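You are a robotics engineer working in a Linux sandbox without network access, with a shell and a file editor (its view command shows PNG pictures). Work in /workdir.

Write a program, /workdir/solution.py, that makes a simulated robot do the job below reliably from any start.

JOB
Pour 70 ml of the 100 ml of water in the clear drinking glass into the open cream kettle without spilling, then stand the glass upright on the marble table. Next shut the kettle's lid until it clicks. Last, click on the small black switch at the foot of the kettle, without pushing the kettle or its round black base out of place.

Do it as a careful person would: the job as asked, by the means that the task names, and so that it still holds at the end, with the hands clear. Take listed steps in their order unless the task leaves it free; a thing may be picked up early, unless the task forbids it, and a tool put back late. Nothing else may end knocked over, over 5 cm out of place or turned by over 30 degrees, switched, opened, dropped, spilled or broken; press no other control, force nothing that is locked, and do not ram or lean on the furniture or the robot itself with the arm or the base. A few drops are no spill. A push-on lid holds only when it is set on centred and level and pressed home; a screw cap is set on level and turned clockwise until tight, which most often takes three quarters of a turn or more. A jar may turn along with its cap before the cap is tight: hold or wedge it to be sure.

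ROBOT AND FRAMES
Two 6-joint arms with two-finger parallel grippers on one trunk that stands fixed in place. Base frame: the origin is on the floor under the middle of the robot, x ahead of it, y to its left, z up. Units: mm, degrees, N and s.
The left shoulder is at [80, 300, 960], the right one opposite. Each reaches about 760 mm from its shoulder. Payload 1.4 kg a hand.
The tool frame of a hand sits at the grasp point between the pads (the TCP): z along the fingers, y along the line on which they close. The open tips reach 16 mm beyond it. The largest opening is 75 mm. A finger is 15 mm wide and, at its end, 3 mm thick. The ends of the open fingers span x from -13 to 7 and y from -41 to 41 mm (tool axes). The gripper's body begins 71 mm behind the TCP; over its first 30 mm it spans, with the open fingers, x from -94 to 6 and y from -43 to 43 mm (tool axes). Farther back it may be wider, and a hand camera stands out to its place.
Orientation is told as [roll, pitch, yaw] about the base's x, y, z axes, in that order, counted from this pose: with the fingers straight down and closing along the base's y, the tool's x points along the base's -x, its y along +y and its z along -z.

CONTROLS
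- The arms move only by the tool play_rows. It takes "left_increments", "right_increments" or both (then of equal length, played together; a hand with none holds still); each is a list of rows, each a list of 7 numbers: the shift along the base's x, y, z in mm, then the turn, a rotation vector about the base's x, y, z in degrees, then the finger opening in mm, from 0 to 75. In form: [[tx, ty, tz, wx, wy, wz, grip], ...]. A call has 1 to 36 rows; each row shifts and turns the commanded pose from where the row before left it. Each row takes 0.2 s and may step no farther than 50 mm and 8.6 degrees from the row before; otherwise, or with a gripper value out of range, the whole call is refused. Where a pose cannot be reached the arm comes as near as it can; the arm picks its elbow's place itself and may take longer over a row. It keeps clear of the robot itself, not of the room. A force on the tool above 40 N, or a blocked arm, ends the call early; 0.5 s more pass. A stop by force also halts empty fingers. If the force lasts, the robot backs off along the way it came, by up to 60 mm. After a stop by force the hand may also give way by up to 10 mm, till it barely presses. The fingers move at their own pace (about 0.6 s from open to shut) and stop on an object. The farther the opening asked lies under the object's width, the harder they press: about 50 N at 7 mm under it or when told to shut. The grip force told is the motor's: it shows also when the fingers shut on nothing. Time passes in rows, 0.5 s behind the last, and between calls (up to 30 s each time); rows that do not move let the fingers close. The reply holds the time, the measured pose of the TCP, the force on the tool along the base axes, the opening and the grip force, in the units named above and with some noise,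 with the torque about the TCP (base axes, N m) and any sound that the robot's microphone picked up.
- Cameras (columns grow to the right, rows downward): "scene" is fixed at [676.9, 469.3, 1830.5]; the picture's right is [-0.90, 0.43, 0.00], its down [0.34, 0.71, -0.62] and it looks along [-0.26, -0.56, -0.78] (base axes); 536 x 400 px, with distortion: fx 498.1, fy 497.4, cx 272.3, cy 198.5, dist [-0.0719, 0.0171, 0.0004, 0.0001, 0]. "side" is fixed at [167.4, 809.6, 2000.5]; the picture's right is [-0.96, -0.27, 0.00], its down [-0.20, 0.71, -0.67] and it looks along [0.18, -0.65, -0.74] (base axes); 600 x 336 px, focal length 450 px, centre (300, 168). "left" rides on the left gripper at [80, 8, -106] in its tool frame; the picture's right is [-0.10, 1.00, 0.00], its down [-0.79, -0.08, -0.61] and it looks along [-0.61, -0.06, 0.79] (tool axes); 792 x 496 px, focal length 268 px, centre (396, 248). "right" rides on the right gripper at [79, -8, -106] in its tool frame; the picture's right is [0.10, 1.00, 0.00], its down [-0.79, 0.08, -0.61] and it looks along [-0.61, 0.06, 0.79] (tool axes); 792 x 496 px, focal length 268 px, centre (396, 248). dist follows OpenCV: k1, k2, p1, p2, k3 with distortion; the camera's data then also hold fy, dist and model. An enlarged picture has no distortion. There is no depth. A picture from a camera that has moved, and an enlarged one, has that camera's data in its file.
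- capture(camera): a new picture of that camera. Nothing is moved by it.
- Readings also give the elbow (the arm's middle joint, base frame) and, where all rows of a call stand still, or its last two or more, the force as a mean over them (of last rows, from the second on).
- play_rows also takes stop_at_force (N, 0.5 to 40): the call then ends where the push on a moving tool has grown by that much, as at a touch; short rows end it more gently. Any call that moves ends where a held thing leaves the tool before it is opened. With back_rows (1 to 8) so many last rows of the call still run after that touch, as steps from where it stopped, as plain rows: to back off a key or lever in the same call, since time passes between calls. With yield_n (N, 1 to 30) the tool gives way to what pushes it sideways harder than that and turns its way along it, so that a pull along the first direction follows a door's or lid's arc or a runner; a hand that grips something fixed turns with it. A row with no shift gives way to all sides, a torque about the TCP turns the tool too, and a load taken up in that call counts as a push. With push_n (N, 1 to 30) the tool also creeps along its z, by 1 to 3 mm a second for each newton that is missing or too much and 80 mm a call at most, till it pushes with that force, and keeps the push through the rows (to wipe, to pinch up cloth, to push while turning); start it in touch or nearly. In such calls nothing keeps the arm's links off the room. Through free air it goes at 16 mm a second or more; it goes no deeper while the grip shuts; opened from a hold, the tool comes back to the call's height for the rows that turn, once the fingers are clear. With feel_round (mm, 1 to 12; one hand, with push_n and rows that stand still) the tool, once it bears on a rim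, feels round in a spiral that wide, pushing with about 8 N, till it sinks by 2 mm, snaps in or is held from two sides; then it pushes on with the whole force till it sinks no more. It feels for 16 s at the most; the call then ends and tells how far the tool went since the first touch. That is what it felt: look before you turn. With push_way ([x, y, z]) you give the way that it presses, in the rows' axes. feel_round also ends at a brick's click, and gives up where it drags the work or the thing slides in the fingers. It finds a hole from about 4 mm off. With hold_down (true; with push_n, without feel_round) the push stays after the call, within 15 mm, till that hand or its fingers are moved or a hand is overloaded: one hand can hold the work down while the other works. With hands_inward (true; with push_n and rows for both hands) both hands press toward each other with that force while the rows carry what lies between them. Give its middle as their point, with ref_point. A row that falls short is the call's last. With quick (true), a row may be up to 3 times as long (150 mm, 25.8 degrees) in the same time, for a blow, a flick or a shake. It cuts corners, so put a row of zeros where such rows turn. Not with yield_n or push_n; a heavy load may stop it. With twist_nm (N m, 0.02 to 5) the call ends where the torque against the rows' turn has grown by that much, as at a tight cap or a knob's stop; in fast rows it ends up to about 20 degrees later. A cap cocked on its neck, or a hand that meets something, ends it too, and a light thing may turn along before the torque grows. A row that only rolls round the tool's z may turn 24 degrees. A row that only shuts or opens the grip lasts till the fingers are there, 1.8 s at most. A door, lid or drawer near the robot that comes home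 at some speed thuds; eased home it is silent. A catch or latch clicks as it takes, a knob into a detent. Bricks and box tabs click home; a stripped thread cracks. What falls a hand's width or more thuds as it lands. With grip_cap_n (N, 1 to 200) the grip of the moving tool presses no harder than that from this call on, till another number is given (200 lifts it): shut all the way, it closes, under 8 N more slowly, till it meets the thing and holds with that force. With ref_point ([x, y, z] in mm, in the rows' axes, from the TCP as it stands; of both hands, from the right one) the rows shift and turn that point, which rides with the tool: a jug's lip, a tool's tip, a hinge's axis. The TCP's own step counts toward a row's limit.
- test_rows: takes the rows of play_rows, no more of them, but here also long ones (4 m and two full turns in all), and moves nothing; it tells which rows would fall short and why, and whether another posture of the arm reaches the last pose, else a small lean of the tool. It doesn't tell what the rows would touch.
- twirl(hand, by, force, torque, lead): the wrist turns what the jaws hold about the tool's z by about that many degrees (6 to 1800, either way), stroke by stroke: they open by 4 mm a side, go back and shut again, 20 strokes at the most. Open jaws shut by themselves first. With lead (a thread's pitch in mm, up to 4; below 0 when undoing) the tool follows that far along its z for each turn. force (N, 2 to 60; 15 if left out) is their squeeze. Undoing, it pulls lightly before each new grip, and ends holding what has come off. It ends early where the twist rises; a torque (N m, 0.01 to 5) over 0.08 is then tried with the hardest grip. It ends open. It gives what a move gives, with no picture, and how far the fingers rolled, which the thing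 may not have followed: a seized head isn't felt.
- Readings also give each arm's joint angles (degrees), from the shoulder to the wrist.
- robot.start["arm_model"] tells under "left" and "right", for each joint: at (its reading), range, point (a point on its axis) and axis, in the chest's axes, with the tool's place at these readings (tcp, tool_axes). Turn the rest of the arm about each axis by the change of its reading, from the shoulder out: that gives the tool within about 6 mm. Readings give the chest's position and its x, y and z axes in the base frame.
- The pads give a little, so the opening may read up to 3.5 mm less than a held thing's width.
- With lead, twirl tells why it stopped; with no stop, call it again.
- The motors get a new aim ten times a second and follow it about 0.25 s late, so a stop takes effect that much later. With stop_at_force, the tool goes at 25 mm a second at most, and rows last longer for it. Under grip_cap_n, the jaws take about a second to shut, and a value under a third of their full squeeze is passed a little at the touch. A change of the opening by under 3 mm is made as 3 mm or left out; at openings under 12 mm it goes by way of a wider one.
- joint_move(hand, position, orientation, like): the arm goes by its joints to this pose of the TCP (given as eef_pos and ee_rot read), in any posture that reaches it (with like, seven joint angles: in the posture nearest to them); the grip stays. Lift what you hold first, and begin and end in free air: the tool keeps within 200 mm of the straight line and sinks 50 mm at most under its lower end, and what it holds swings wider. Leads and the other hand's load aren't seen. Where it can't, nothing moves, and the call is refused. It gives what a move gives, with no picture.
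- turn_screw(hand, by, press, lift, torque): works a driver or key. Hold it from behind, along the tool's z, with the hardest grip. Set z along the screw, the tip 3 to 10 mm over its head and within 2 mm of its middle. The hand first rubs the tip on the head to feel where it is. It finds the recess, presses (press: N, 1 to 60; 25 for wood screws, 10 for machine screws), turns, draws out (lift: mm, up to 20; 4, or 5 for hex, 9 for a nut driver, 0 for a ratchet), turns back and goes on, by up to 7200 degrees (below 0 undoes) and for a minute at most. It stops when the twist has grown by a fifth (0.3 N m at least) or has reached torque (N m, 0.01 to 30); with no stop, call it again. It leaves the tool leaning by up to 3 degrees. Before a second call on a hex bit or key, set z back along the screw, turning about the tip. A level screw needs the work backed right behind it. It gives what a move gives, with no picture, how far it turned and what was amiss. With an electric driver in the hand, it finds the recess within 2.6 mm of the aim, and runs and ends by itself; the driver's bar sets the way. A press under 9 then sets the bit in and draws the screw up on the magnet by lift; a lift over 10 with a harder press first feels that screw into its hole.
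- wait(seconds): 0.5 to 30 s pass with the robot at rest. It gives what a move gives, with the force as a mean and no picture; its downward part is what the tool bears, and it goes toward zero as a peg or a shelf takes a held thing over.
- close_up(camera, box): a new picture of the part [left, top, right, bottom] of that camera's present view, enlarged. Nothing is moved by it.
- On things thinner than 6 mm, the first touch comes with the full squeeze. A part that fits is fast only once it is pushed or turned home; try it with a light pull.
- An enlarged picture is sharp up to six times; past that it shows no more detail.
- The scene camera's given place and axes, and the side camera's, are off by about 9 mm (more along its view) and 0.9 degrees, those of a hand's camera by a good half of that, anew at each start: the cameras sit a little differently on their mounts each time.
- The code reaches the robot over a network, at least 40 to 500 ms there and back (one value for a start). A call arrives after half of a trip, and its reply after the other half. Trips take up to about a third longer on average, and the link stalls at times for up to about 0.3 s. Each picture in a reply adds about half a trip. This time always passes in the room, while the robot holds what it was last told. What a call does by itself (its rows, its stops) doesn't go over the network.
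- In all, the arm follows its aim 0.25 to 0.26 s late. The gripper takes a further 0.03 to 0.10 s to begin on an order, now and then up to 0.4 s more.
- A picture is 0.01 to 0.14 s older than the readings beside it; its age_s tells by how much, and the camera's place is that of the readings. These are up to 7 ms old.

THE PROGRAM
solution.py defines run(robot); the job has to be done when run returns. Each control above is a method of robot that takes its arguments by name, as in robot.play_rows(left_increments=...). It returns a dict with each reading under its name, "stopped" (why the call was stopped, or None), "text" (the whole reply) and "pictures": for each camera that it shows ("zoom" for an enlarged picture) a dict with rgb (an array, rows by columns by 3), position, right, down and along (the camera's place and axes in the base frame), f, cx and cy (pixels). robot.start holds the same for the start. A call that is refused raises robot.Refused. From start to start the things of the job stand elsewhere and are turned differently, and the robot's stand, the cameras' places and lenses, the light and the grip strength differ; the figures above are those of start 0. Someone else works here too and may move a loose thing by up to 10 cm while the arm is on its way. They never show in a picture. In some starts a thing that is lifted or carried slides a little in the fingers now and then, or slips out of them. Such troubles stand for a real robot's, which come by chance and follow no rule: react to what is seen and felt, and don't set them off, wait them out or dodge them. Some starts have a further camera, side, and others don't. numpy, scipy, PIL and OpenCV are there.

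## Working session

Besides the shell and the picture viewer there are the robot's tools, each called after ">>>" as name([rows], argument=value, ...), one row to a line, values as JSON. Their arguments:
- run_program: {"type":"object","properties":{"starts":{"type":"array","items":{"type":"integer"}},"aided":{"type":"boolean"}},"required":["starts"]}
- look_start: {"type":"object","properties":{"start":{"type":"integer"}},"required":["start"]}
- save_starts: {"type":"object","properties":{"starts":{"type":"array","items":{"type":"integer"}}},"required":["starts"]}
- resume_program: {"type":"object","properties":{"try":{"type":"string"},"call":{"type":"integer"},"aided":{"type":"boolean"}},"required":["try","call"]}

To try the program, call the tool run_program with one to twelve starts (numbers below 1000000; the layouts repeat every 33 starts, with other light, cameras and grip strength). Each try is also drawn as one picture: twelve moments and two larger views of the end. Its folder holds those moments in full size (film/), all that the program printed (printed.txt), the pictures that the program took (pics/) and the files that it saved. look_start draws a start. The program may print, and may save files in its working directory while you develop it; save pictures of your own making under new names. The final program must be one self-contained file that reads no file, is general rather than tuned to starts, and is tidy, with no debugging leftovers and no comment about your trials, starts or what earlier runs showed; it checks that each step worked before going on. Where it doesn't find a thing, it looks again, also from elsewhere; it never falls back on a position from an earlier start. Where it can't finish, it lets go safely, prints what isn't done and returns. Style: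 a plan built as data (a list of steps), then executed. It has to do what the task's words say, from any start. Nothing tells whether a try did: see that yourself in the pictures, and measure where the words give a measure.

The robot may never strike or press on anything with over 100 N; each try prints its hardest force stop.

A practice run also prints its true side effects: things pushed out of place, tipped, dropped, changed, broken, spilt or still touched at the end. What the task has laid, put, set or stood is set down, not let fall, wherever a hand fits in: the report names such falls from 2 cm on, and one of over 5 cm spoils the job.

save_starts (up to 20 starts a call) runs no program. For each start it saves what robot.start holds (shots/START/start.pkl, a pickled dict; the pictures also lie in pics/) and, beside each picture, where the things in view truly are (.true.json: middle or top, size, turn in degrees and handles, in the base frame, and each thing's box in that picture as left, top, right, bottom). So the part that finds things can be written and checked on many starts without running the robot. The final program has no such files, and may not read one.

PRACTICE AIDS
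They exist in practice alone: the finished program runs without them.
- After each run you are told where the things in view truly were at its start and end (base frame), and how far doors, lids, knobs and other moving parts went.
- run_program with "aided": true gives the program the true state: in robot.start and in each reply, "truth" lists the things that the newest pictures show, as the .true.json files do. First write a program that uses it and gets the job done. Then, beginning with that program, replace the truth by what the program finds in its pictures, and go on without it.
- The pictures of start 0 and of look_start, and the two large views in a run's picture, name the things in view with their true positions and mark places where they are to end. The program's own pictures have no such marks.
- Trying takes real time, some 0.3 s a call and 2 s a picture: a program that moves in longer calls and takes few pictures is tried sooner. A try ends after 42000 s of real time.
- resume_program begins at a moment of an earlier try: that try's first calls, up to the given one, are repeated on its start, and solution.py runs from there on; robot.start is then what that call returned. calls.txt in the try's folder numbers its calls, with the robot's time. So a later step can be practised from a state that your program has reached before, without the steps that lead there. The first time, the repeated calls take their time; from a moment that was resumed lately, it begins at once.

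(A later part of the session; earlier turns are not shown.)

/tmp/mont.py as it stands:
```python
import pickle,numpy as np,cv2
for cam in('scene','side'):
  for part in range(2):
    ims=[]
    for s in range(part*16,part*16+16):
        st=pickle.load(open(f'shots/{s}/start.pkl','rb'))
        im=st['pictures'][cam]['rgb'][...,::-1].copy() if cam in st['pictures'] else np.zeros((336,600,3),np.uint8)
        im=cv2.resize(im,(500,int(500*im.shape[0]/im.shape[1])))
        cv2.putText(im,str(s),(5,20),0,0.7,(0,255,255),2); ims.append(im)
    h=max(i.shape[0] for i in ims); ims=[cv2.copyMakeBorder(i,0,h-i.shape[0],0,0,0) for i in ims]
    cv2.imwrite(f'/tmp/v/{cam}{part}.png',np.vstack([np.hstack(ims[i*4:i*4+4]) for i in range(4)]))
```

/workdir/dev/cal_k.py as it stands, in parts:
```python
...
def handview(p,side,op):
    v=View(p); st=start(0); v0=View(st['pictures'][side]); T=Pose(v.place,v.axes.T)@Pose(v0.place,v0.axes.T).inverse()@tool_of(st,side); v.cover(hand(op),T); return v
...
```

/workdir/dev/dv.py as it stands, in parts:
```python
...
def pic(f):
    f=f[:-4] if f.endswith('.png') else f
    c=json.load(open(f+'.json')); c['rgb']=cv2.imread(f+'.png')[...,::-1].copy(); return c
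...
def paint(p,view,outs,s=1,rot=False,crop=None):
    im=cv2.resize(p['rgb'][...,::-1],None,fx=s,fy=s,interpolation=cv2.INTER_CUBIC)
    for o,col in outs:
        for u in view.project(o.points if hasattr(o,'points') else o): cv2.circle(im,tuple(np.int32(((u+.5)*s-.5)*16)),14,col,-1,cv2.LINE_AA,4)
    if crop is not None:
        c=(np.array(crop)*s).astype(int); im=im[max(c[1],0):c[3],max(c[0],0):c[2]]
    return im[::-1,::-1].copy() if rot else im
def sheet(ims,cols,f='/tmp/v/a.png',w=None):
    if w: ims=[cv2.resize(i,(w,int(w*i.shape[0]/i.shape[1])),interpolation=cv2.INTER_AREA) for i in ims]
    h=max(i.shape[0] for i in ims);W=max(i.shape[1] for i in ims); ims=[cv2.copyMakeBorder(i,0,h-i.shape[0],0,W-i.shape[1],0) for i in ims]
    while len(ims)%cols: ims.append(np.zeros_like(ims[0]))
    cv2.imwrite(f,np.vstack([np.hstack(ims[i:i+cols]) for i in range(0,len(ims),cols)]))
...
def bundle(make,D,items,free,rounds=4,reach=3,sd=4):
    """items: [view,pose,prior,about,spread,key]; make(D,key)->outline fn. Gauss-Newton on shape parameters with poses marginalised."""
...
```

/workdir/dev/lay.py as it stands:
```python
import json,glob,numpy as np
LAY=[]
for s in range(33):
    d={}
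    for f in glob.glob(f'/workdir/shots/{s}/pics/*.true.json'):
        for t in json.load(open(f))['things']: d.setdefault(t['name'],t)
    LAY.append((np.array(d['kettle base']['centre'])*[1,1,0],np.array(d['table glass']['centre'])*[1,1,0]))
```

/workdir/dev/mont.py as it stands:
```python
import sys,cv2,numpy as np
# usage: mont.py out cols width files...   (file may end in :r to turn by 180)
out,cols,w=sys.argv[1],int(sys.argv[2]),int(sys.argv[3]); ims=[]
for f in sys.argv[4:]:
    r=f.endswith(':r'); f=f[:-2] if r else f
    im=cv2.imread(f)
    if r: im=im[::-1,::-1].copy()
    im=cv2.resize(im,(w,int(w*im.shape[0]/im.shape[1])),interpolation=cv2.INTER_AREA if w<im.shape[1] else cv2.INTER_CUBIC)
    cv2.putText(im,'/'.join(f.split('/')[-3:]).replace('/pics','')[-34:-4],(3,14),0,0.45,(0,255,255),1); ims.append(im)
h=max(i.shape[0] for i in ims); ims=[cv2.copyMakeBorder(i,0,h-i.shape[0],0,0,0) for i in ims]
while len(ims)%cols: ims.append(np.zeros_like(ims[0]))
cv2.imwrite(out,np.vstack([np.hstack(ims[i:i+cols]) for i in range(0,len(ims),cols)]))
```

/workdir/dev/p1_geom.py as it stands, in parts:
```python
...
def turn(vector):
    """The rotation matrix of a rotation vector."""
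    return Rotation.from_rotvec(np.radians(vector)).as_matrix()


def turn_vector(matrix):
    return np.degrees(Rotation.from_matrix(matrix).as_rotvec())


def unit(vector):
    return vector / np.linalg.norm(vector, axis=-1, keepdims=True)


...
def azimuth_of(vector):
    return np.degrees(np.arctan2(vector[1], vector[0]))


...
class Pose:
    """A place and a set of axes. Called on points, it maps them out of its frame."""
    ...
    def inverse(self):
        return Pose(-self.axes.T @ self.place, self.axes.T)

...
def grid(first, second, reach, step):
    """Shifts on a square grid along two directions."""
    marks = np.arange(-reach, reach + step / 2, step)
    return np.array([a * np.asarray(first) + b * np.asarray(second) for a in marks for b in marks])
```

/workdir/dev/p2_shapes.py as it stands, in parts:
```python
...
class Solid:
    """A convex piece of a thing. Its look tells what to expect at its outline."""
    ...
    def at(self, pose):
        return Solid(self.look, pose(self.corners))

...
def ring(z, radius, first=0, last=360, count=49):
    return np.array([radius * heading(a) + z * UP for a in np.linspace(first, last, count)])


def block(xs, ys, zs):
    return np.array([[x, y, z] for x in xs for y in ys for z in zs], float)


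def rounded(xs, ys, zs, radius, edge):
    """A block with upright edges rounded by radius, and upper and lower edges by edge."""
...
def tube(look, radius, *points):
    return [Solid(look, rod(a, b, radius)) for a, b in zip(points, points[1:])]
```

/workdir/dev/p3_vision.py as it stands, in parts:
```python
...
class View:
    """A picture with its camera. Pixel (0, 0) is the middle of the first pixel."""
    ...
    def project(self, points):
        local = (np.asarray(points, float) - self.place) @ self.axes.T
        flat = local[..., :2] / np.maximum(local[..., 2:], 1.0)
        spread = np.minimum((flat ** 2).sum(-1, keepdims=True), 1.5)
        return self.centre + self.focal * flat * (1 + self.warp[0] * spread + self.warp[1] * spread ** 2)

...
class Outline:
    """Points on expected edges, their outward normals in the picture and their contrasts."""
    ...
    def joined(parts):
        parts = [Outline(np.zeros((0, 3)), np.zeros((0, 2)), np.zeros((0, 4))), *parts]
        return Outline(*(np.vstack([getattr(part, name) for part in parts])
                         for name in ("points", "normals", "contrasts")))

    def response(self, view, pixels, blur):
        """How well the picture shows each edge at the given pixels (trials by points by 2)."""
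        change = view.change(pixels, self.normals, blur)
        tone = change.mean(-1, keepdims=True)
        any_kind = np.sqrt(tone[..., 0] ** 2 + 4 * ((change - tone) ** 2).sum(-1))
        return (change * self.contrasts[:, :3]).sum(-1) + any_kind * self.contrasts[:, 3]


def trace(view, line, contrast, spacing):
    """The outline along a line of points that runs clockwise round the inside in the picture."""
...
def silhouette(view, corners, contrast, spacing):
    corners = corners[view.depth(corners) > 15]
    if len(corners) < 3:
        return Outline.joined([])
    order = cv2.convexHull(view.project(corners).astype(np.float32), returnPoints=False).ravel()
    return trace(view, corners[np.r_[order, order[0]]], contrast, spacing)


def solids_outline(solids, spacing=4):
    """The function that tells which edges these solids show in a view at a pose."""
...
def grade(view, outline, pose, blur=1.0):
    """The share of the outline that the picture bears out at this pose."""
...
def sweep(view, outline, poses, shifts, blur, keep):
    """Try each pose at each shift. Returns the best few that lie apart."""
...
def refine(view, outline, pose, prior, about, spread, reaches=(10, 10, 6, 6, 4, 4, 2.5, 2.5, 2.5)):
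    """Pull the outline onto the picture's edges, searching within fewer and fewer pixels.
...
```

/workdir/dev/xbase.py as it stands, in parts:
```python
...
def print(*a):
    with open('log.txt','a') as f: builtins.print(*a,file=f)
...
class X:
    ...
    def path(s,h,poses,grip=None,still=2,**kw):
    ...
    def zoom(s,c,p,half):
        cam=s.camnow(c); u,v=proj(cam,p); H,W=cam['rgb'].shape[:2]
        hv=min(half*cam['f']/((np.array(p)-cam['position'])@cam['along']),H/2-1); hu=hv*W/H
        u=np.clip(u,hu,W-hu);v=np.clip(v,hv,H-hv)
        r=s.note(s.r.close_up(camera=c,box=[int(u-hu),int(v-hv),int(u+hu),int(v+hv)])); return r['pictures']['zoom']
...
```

```bash
cd /workdir/dev; cat >> p2_shapes.py <<'EOF'
# The site's frame stands on the table under the kettle's axis, with y toward the spout.
KETTLE_TOP = 212
LID_OPEN = 82
SWITCH_ON = 14


def lid_frame(angle):
    """On the lid's hinge: y runs across the lid, z out of its top."""
    return Pose([0, -62, 215], turn([angle, 0, 0]))


def switch_frame(angle):
    """On the switch's pivot: x runs out along the paddle."""
    return Pose(axes=turn([0, 0, 209.7])) @ Pose([73, 0, 38], turn([0, angle, 0]))


def lid_solids(angle):
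    disc = np.vstack([ring(-4.5, 52), ring(-2.5, 58.8), ring(0.5, 58.8), ring(6, 36)])
    knob = np.vstack([ring(16, 10, count=13), ring(21, 11, count=13), ring(24, 6, count=13)])
    return [Solid("dark", np.minimum(disc, [99, 42, 99]) + [0, 61.5, 0]).at(lid_frame(angle)),
            Solid("dark", knob + [0, 75.4, 0]).at(lid_frame(angle))]


def kettle_solids(lid, switch=0):
    return [
        Solid("dark", ring(0, 89.5), ring(23.5, 89.5)),
        Solid("dark", ring(16, 79.4), ring(32, 79.4)),
        Solid("cream", ring(32, 79.4), ring(120, 70.5), ring(207.6, 58.6)),
        Solid("dark", ring(50, 78.4, 158.7, 176.5, 5), ring(120, 71.3, 157.8, 177.4, 5),
              ring(160, 65.9, 157, 178.2, 5)),
        Solid("dark", ring(211, 55.8), ring(211.3, 55.8)),
        Solid("vague", ring(170, 63, 80, 100, 3), ring(213, 60, 60, 120, 3), block([-8, 8], [78], [215])),
        *tube("dark", 10.4, [0, -62, 192.5], [0, -107.7, 192.5], [0, -125.6, 174.6],
              [0, -125.6, 75.2], [0, -107.7, 57.3], [0, -76, 57.3]),
        Solid("dark", block([25.3, 53], [-12.3, 12.3], [-2.7, 1.4])).at(switch_frame(switch)),
        Solid("dark", block([0, 30], [-5, 5], [-2, 2])).at(switch_frame(switch)),
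        *lid_solids(lid),
    ]


def hand_solids(opening):
    """The fingers, the gripper's body and its motor in the tool's frame."""
    finger = np.vstack([block([-9, 7], [-1, 3], [16]), block([9.5], [-1, 23], [-50, -69]),
                        [[-88, 0, -57], [-88, 20, -69]]]) + [0, opening / 2, 0]
    return [Solid("vague", finger), Solid("vague", finger * [1, -1, 1]),
            Solid("vague", block([-94, 10], [-46, 46], [-101, -62])),
            Solid("vague", np.vstack([ring(-100, 32, count=13), ring(-190, 32, count=13)]) + [-44, 0, 0])]


# Edges of the left hand's open fingers as its camera sees them; the right hand is its mirror image.
FINGER_EDGES = [
    [[-36.5, 37.5, -27.3], [-8.1, 37.5, 15.8], [6.9, 36, 11.8], [7.9, 59.1, -50.9], [7.9, 59.1, -68],
     [-26.5, 59.1, -68]],
    [[7.5, 2, -63.4], [7.5, 22, -63.4]],
    [[-21.5, -61, -61.8], [9.9, -61, -61.7], [6.9, -36, 11.8], [-8.1, -37.5, 15.8], [-41.5, -37.5, -34.9]],
]


EOF
cat > cal_g.py <<'EOF'
from dv import *
from lay import LAY
D=dict(Rt=29.3,Rf=24.5,zi=8,Ri=22.5,H=90,rn=28.5,zf=0)
def near_arc(view,pose,z,r,half=70):
    a=azimuth_of(pose.inverse()(view.place)); return pose(ring(z,r,a+half,a-half,29))
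def make(D,key=None,sp=4):
    D=type('o',(),D); C=np.vstack([ring(D.zf,D.Rf),ring(D.H,D.Rt)])
    def outline(view,pose):
        return Outline.joined([silhouette(view,pose(C),CONTRASTS['glass'],sp),trace(view,near_arc(view,pose,D.H,D.rn)[::-1],CONTRASTS['glass'],sp),trace(view,near_arc(view,pose,D.zi,D.Ri),CONTRASTS['glass'],sp)])
    return outline
Z=[]
for s in(7,12,26,14):
    z=sorted(glob.glob(f'../runs/008_start{s}/pics/*zoom.png')); Z+=[(z[0],s),(z[6],s)]
for s in(7,41,55):
    z=sorted(glob.glob(f'../runs/010_start{s}/pics/*zoom.png')); Z+=[(z[-4],s)]
Z+=[('../runs/005_start0/pics/014_zoom.png',0),('../runs/007_start7/pics/004_zoom.png',7),('../runs/006_start30/pics/015_zoom.png',30)]
if __name__=='__main__':
  items=[];P=[]
  for f,s in Z:
    p=pic(f); v=View(p); pr=Pose(LAY[s%33][1]+[0,0,860]); out=make(D); sp=[10,10,10,3,3,3]
    sh=np.array([[a,b,c] for a in range(-24,25,2) for b in range(-24,25,2) for c in (-12,0,12)])@v.axes
    m=max((refine(v,out,q,pr,v.place,sp,(20,14,10,10,6,6,4,4)) for q in sweep(v,out,[pr],sh,4,2)),key=lambda m:m.score); print(f[8:],round(m.score,2),m.pose.place-pr.place,turn_vector(m.pose.axes))
    items.append([v,m.pose,pr,v.place,sp,0]);P.append(p); v.slopes={}
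  D=bundle(make,D,items,['Rt','Rf','zi','Ri','rn'],rounds=4,reach=4); ims=[]
  for it,p in zip(items,P):
    v,pose=it[:2]; best=[]
    for r in np.arange(21,29,.25):
      for h in np.arange(12,80,.25):
        if abs(r-(22.5+5*(h-8)/82))>2.5: continue
        e=trace(v,pose(ring(h,r)[::-1]),CONTRASTS['dark'],6); best.append((np.tanh(2*e.response(v,v.project(e.points)[None],1.2)).mean(),h,r))
    sc,h,r=max(best); print('level %.2f r %.2f sc %.2f'%(h,r,sc),round(grade(v,make(D),pose).score,2),turn_vector(pose.axes))
    u=v.project(pose(block([-30,30],[-30,30],[0,90]))); lo=np.maximum(u.min(0),0); hi=np.minimum(u.max(0),v.size); s=480/max(hi-lo)
    ims.append(paint(p,v,[(make(D,sp=7)(v,pose),(0,0,255)),(pose(ring(h,r)),(0,255,255))],s,True,[*lo,*hi])); v.slopes={}
  sheet(ims[:5]+ims[-5:],5)
EOF
time python3 cal_g.py
```

```text
008_start7/pics/003_zoom.png 0.52 [ 17.6   3.2 -19.1] [1.9 1.  1.5]
008_start7/pics/044_zoom.png 0.59 [ 15.4  -2.7 -19.4] [0.4 2.  0.8]
008_start12/pics/003_zoom.png 0.84 [-1.5 -9.7  7.2] [ 1.4 -1.3 -4.4]
008_start12/pics/043_zoom.png 0.66 [ 12.3 -10.7   2.6] [ 1.  -2.9 -1. ]
008_start26/pics/003_zoom.png 0.73 [ 6.1 -1.9  1.5] [ 1.  -0.1 -0.2]
008_start26/pics/044_zoom.png 0.68 [ 7.5 -1.9  1.4] [ 1.1  0.1 -0.3]
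008_start14/pics/003_zoom.png 0.7 [-5.7  5.5 -8.8] [ 0.   3.1 -0.5]
008_start14/pics/044_zoom.png 0.59 [ 13.9  -2.4 -14.7] [-0.9  1.5  1.6]
010_start7/pics/009_zoom.png 0.65 [  4.6  11.6 -14.9] [2.4 3.2 0.1]
010_start41/pics/009_zoom.png 0.8 [1.3 3.8 6.2] [-0.1 -0.4  0.5]
010_start55/pics/009_zoom.png 0.7 [ 6.1 -1.2 -6.2] [ 1.2  1.5 -1.2]
005_start0/pics/014_zoom.png 0.71 [ 10.8 -11.7  14. ] [-0.4 -1.9 -1.7]
007_start7/pics/004_zoom.png 0.8 [ -2.3   6.4 -12.8] [1.6 3.2 0.9]
006_start30/pics/015_zoom.png 0.79 [-4.4 -6.4  9.5] [-2.7 -0.2  0.2]
score 0.696 min 0.52
score 0.707 min 0.57
score 0.706 min 0.57
score 0.706 min 0.58
{'Rt': 29.4, 'Rf': 24.1, 'zi': 7.4, 'Ri': 21.4, 'H': 90, 'rn': 27.7, 'zf': 0}
level 59.25 r 25.75 sc 0.47 0.58 [2.1 0.7 0.1]
level 25.75 r 22.75 sc 0.30 0.58 [0.4 1.9 1.2]
level 61.75 r 24.75 sc 0.62 0.84 [ 1.5 -1.6 -3.6]
level 32.00 r 23.25 sc 0.29 0.63 [ 1.1 -3.2 -1.1]
level 61.75 r 24.75 sc 0.64 0.74 [ 1.  -0.3  0.4]
level 34.50 r 22.75 sc 0.65 0.69 [ 0.9 -0.1  0.4]
level 62.00 r 25.00 sc 0.68 0.7 [ 0.1  2.9 -0.3]
level 26.50 r 23.25 sc 0.37 0.58 [-1.   1.4  1.7]
level 61.75 r 24.75 sc 0.73 0.74 [2.1 3.6 0.6]
level 61.75 r 24.50 sc 0.54 0.8 [-0.1 -0.6  0.5]
level 62.00 r 25.25 sc 0.84 0.71 [ 1.3  1.2 -0.7]
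level 62.00 r 25.25 sc 0.93 0.72 [-0.6 -2.  -1.1]
level 61.75 r 24.75 sc 0.57 0.79 [1.7 3.2 0.9]
level 61.75 r 25.00 sc 0.83 0.78 [-2.8 -0.3 -0.1]
real	0m42.473s
user	0m40.958s
sys	0m1.431s
```

View /tmp/v/a.png

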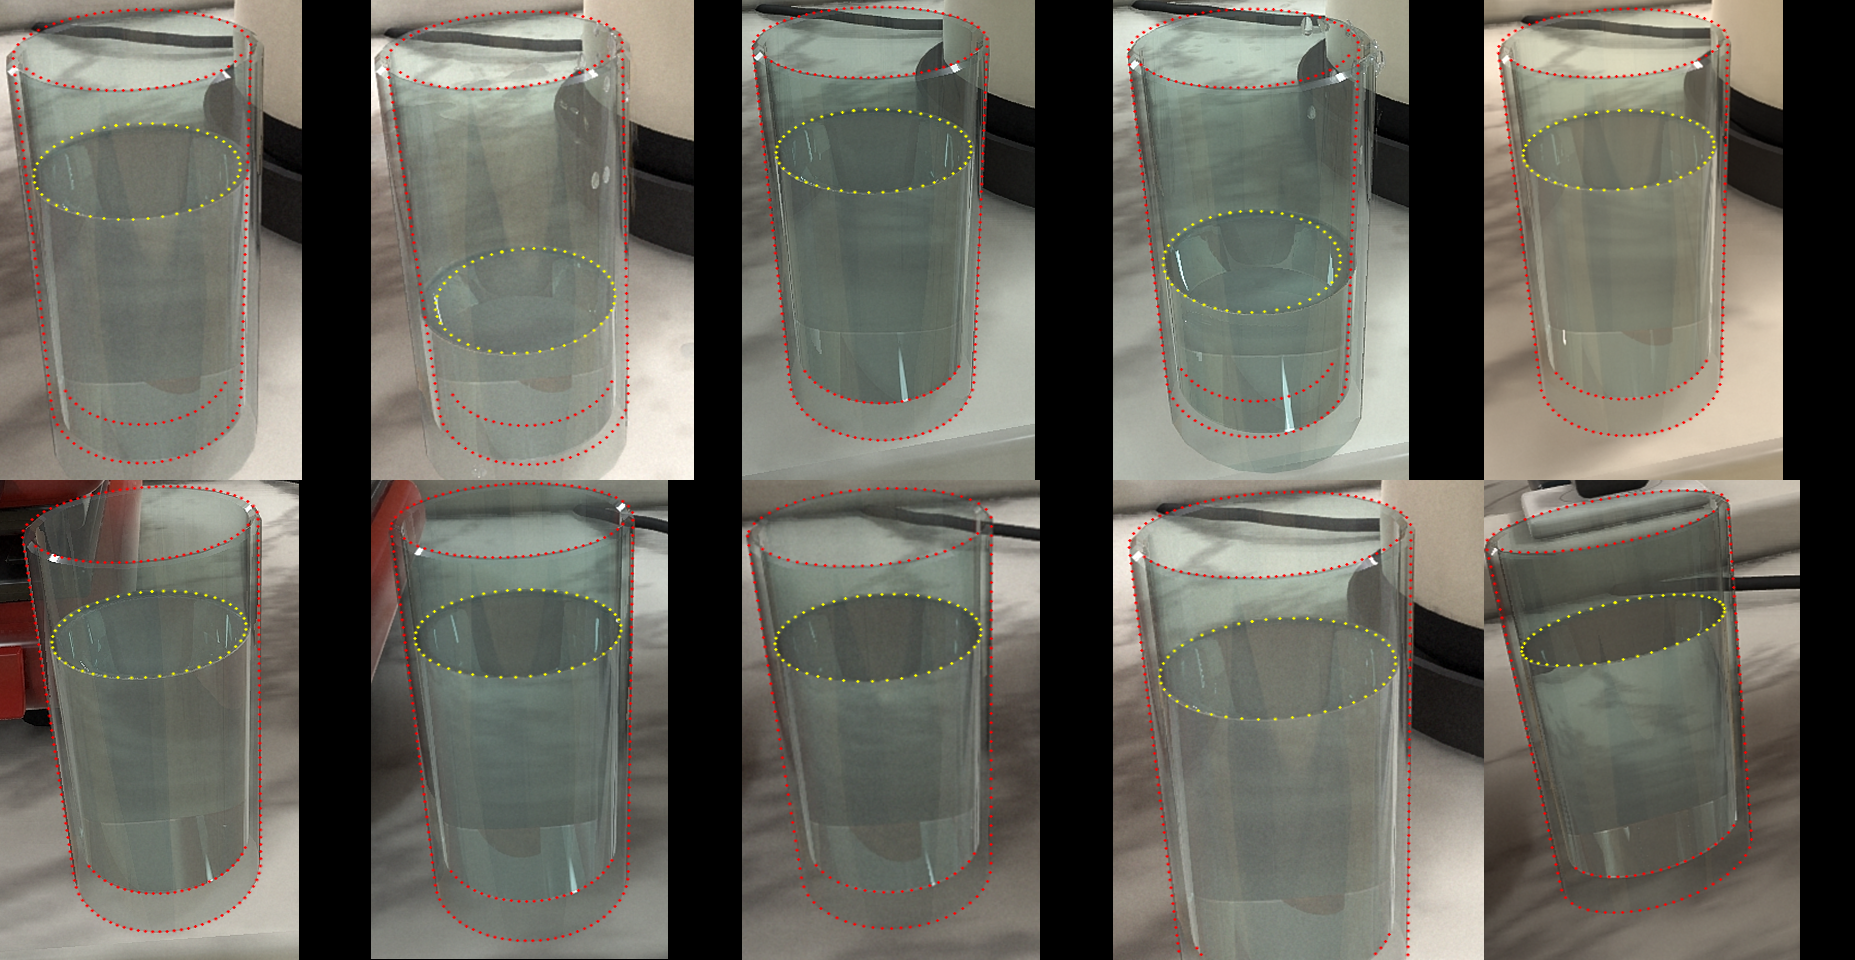

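```bash
cd /workdir
python3 dev/mont.py /tmp/v/a.png 3 640 $(for s in 12 14 26; do ls runs/008_start$s/pics/*left.png | tail -3 | sed 's/$/:r/'; done); for s in 7 12 26 14; do grep "table glass" runs/008_start$s/log.txt | tail -1 | cut -c1-170; done
```

```text
{'name': 'table glass', 'centre': [608.0, -31.0, 1144.0], 'size': [60.0, 57.0, 90.0], 'yaw': -28.0, 'tilt': 69, 'foot_top_z': [1100.0, 1187.0]} [ 613.6  -18.2 1133.3]
{'name': 'table glass', 'centre': [633.0, 68.0, 1125.0], 'size': [60.0, 57.0, 90.0], 'yaw': 167.0, 'tilt': 67, 'foot_top_z': [1080.0, 1171.0]} [ 628.1   84.8 1132.8]
{'name': 'table glass', 'centre': [656.0, -34.0, 1127.0], 'size': [60.0, 57.0, 90.0], 'yaw': 138.0, 'tilt': 67, 'foot_top_z': [1073.0, 1181.0]} [ 663.3  -19.6 1126.8]
{'name': 'table glass', 'centre': [640.0, 28.0, 1138.0], 'size': [60.0, 57.0, 90.0], 'yaw': -36.0, 'tilt': 69, 'foot_top_z': [1083.0, 1192.0]} [ 639.5   41.1 1131. ]
```

View /tmp/v/a.png

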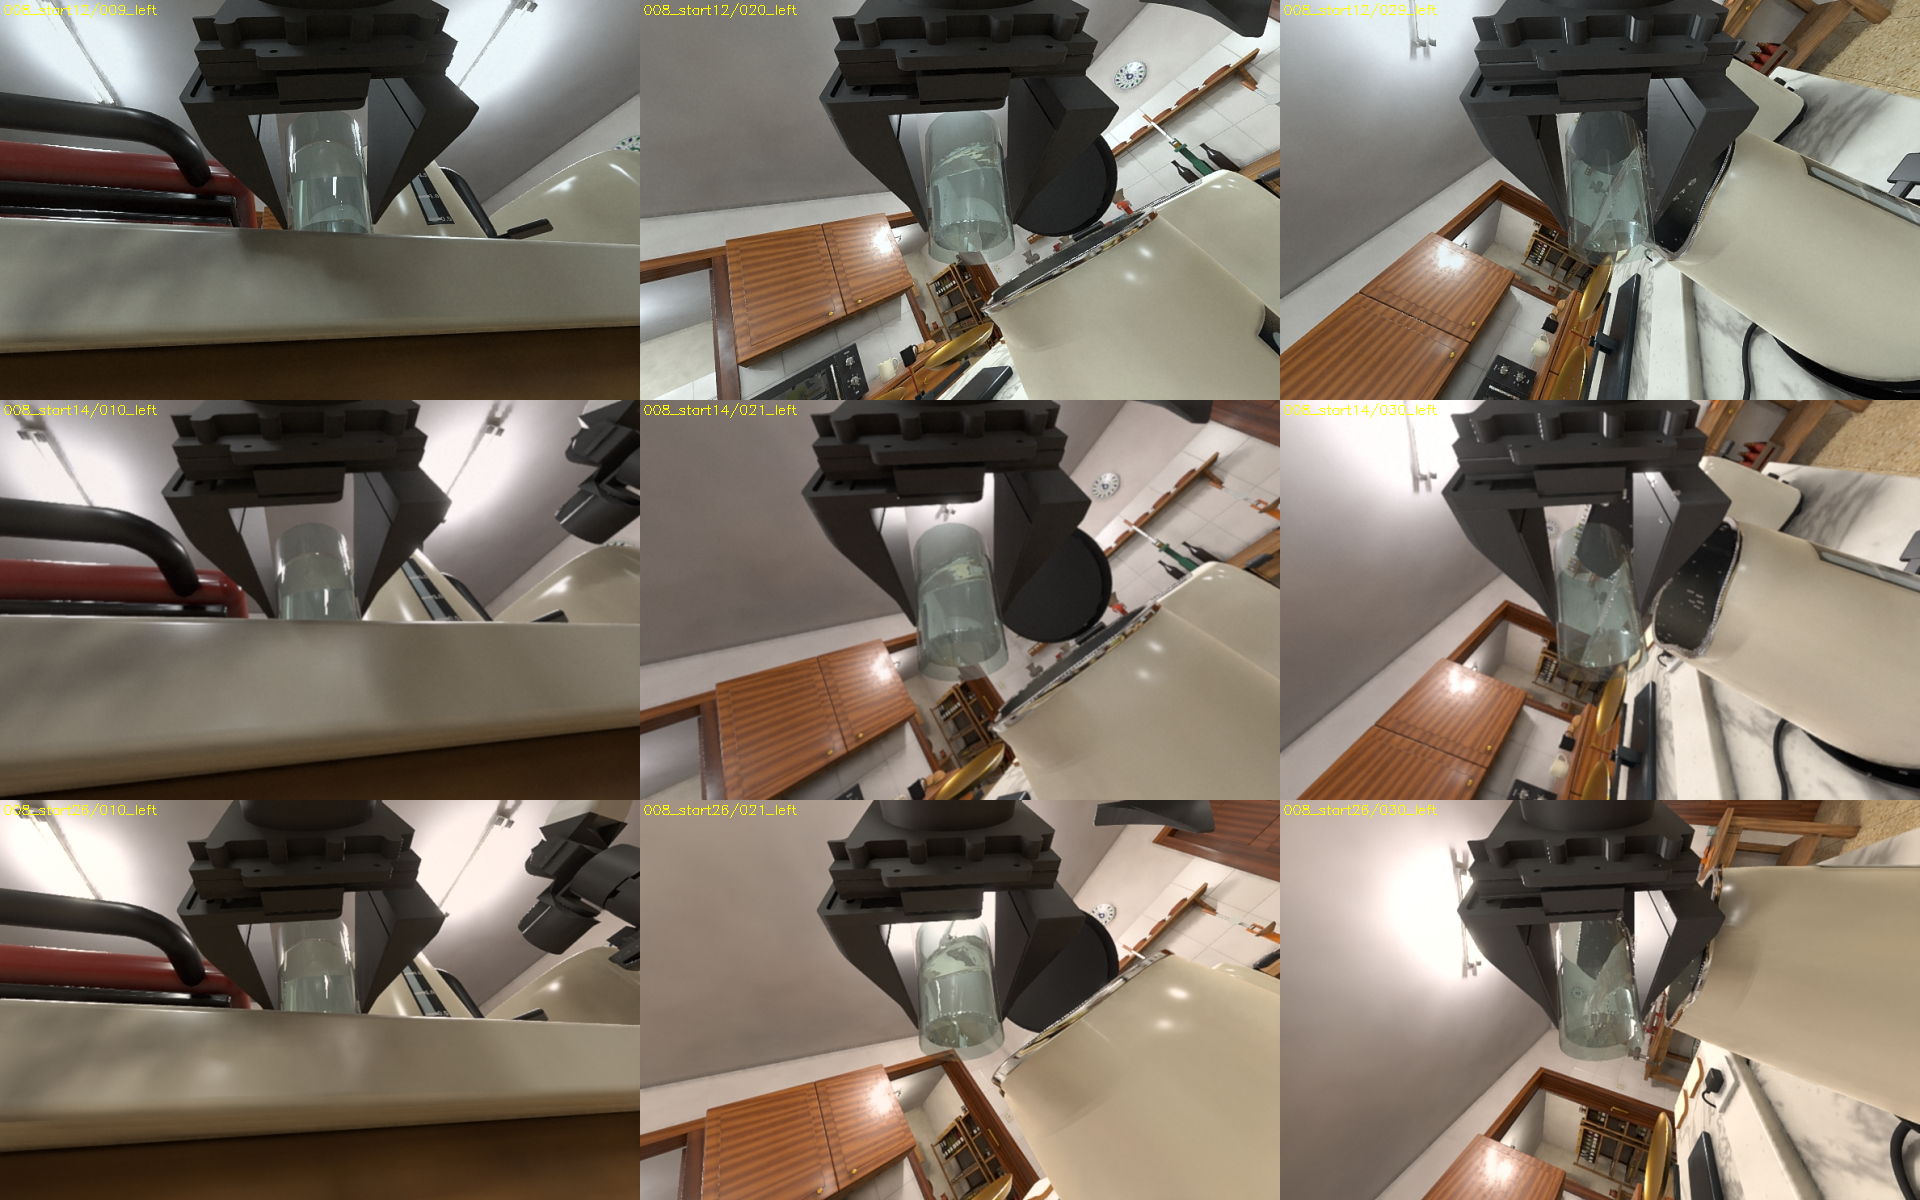

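```bash
cd /workdir/dev; cat > cal_p.py <<'EOF'
from dv import *
from cal_k import handview,LAY
D=dict(x0=-75,x1=187,y0=202,y1=502,z0=10,z1=55,z2=72,z3=115,r=28,e=13,e2=16,hx=-127,hz=85,hy0=250,hy1=454,hb=25,hr=11,u0=-75)
def press(D):
    D=type('o',(),D)
    return [Solid('red',rounded([D.x0,D.x1],[D.y0,D.y1],[D.z0,D.z1],D.r,D.e)),Solid('red',rounded([D.u0,D.x1],[D.y0,D.y1],[D.z2,D.z3],D.r,D.e2)),
      Solid('other',block([-62,175],[214,490],[50,75])),
      *tube('dark',D.hr,[-72,D.hy0,D.hz],[D.hx+D.hb,D.hy0,D.hz],[D.hx,D.hy0+D.hb,D.hz],[D.hx,D.hy1-D.hb,D.hz],[D.hx+D.hb,D.hy1,D.hz],[-72,D.hy1,D.hz])]
S=[(f'010_start{s}/pics/{n}_left',s,op) for s in(7,41,55) for n,op in(('005',0),('008',75))]+[('010_start55/pics/002_zoom',55,None),('006_start30/pics/022_right',30,75),('006_start30/pics/018_left',30,75),('006_start30/pics/014_left',30,75),('010_start41/pics/033_right',41,0)]
items=[];P=[]
for f,s,op in S:
    if not os.path.exists('../runs/'+f+'.png'): print('no',f); continue
    p=pic('../runs/'+f); v=View(p) if op is None else handview(p,f.split('_')[-1],op)
    out=solids_outline(kettle_solids(0 if '033' in f else 82)); pr=Pose(LAY[s%33][0]+[0,0,860]); ray=unit(pr([0,0,100])-v.place); a=unit(np.cross(ray,UP)); b=np.cross(ray,a)
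    m=max((refine(v,out,q,pr,v.place,[10,10,10,3,3,4]) for q in sweep(v,out,[pr],grid(a,b,45,3),3,2)),key=lambda m:m.score); v.slopes={}
    if m.score<.8: print('low',f,m.score); continue
    items.append([v,m.pose,m.pose,v.place,[1,1,1,.3,.3,.5],0]);P.append(p)
D=bundle(lambda D,k:solids_outline(press(D)),D,items,list(D),rounds=5,reach=4,sd=6); ims=[]
for it,p in list(zip(items,P))[:6]:
    v,pose=it[:2]; E=np.array([[-162,y,z] for y in range(-300,700,20) for z in(0,-40)])
    ims.append(paint(p,v,[(solids_outline(press(D))(v,pose),(0,255,0)),(pose(E),(0,0,255)),(pose([[-81,242,28]]),(255,255,0))],1.2,True,[100,0,792,300]))
sheet(ims,2)
EOF
time python3 cal_p.py
```

```text
no 010_start41/pics/033_right
score 0.751 min 0.56
score 0.792 min 0.62
score 0.796 min 0.64
score 0.793 min 0.65
score 0.786 min 0.65
{'x0': -70.7, 'x1': 176.3, 'y0': 206.0, 'y1': 506.5, 'z0': 8.2, 'z1': 43.0, 'z2': 72.0, 'z3': 118.1, 'r': 18.9, 'e': 15.2, 'e2': 21.3, 'hx': -123.5, 'hz': 84.3, 'hy0': 248.1, 'hy1': 460.2, 'hb': 16.5, 'hr': 11.1, 'u0': -69.6}
real	0m10.811s
user	0m12.970s
sys	0m0.916s
```

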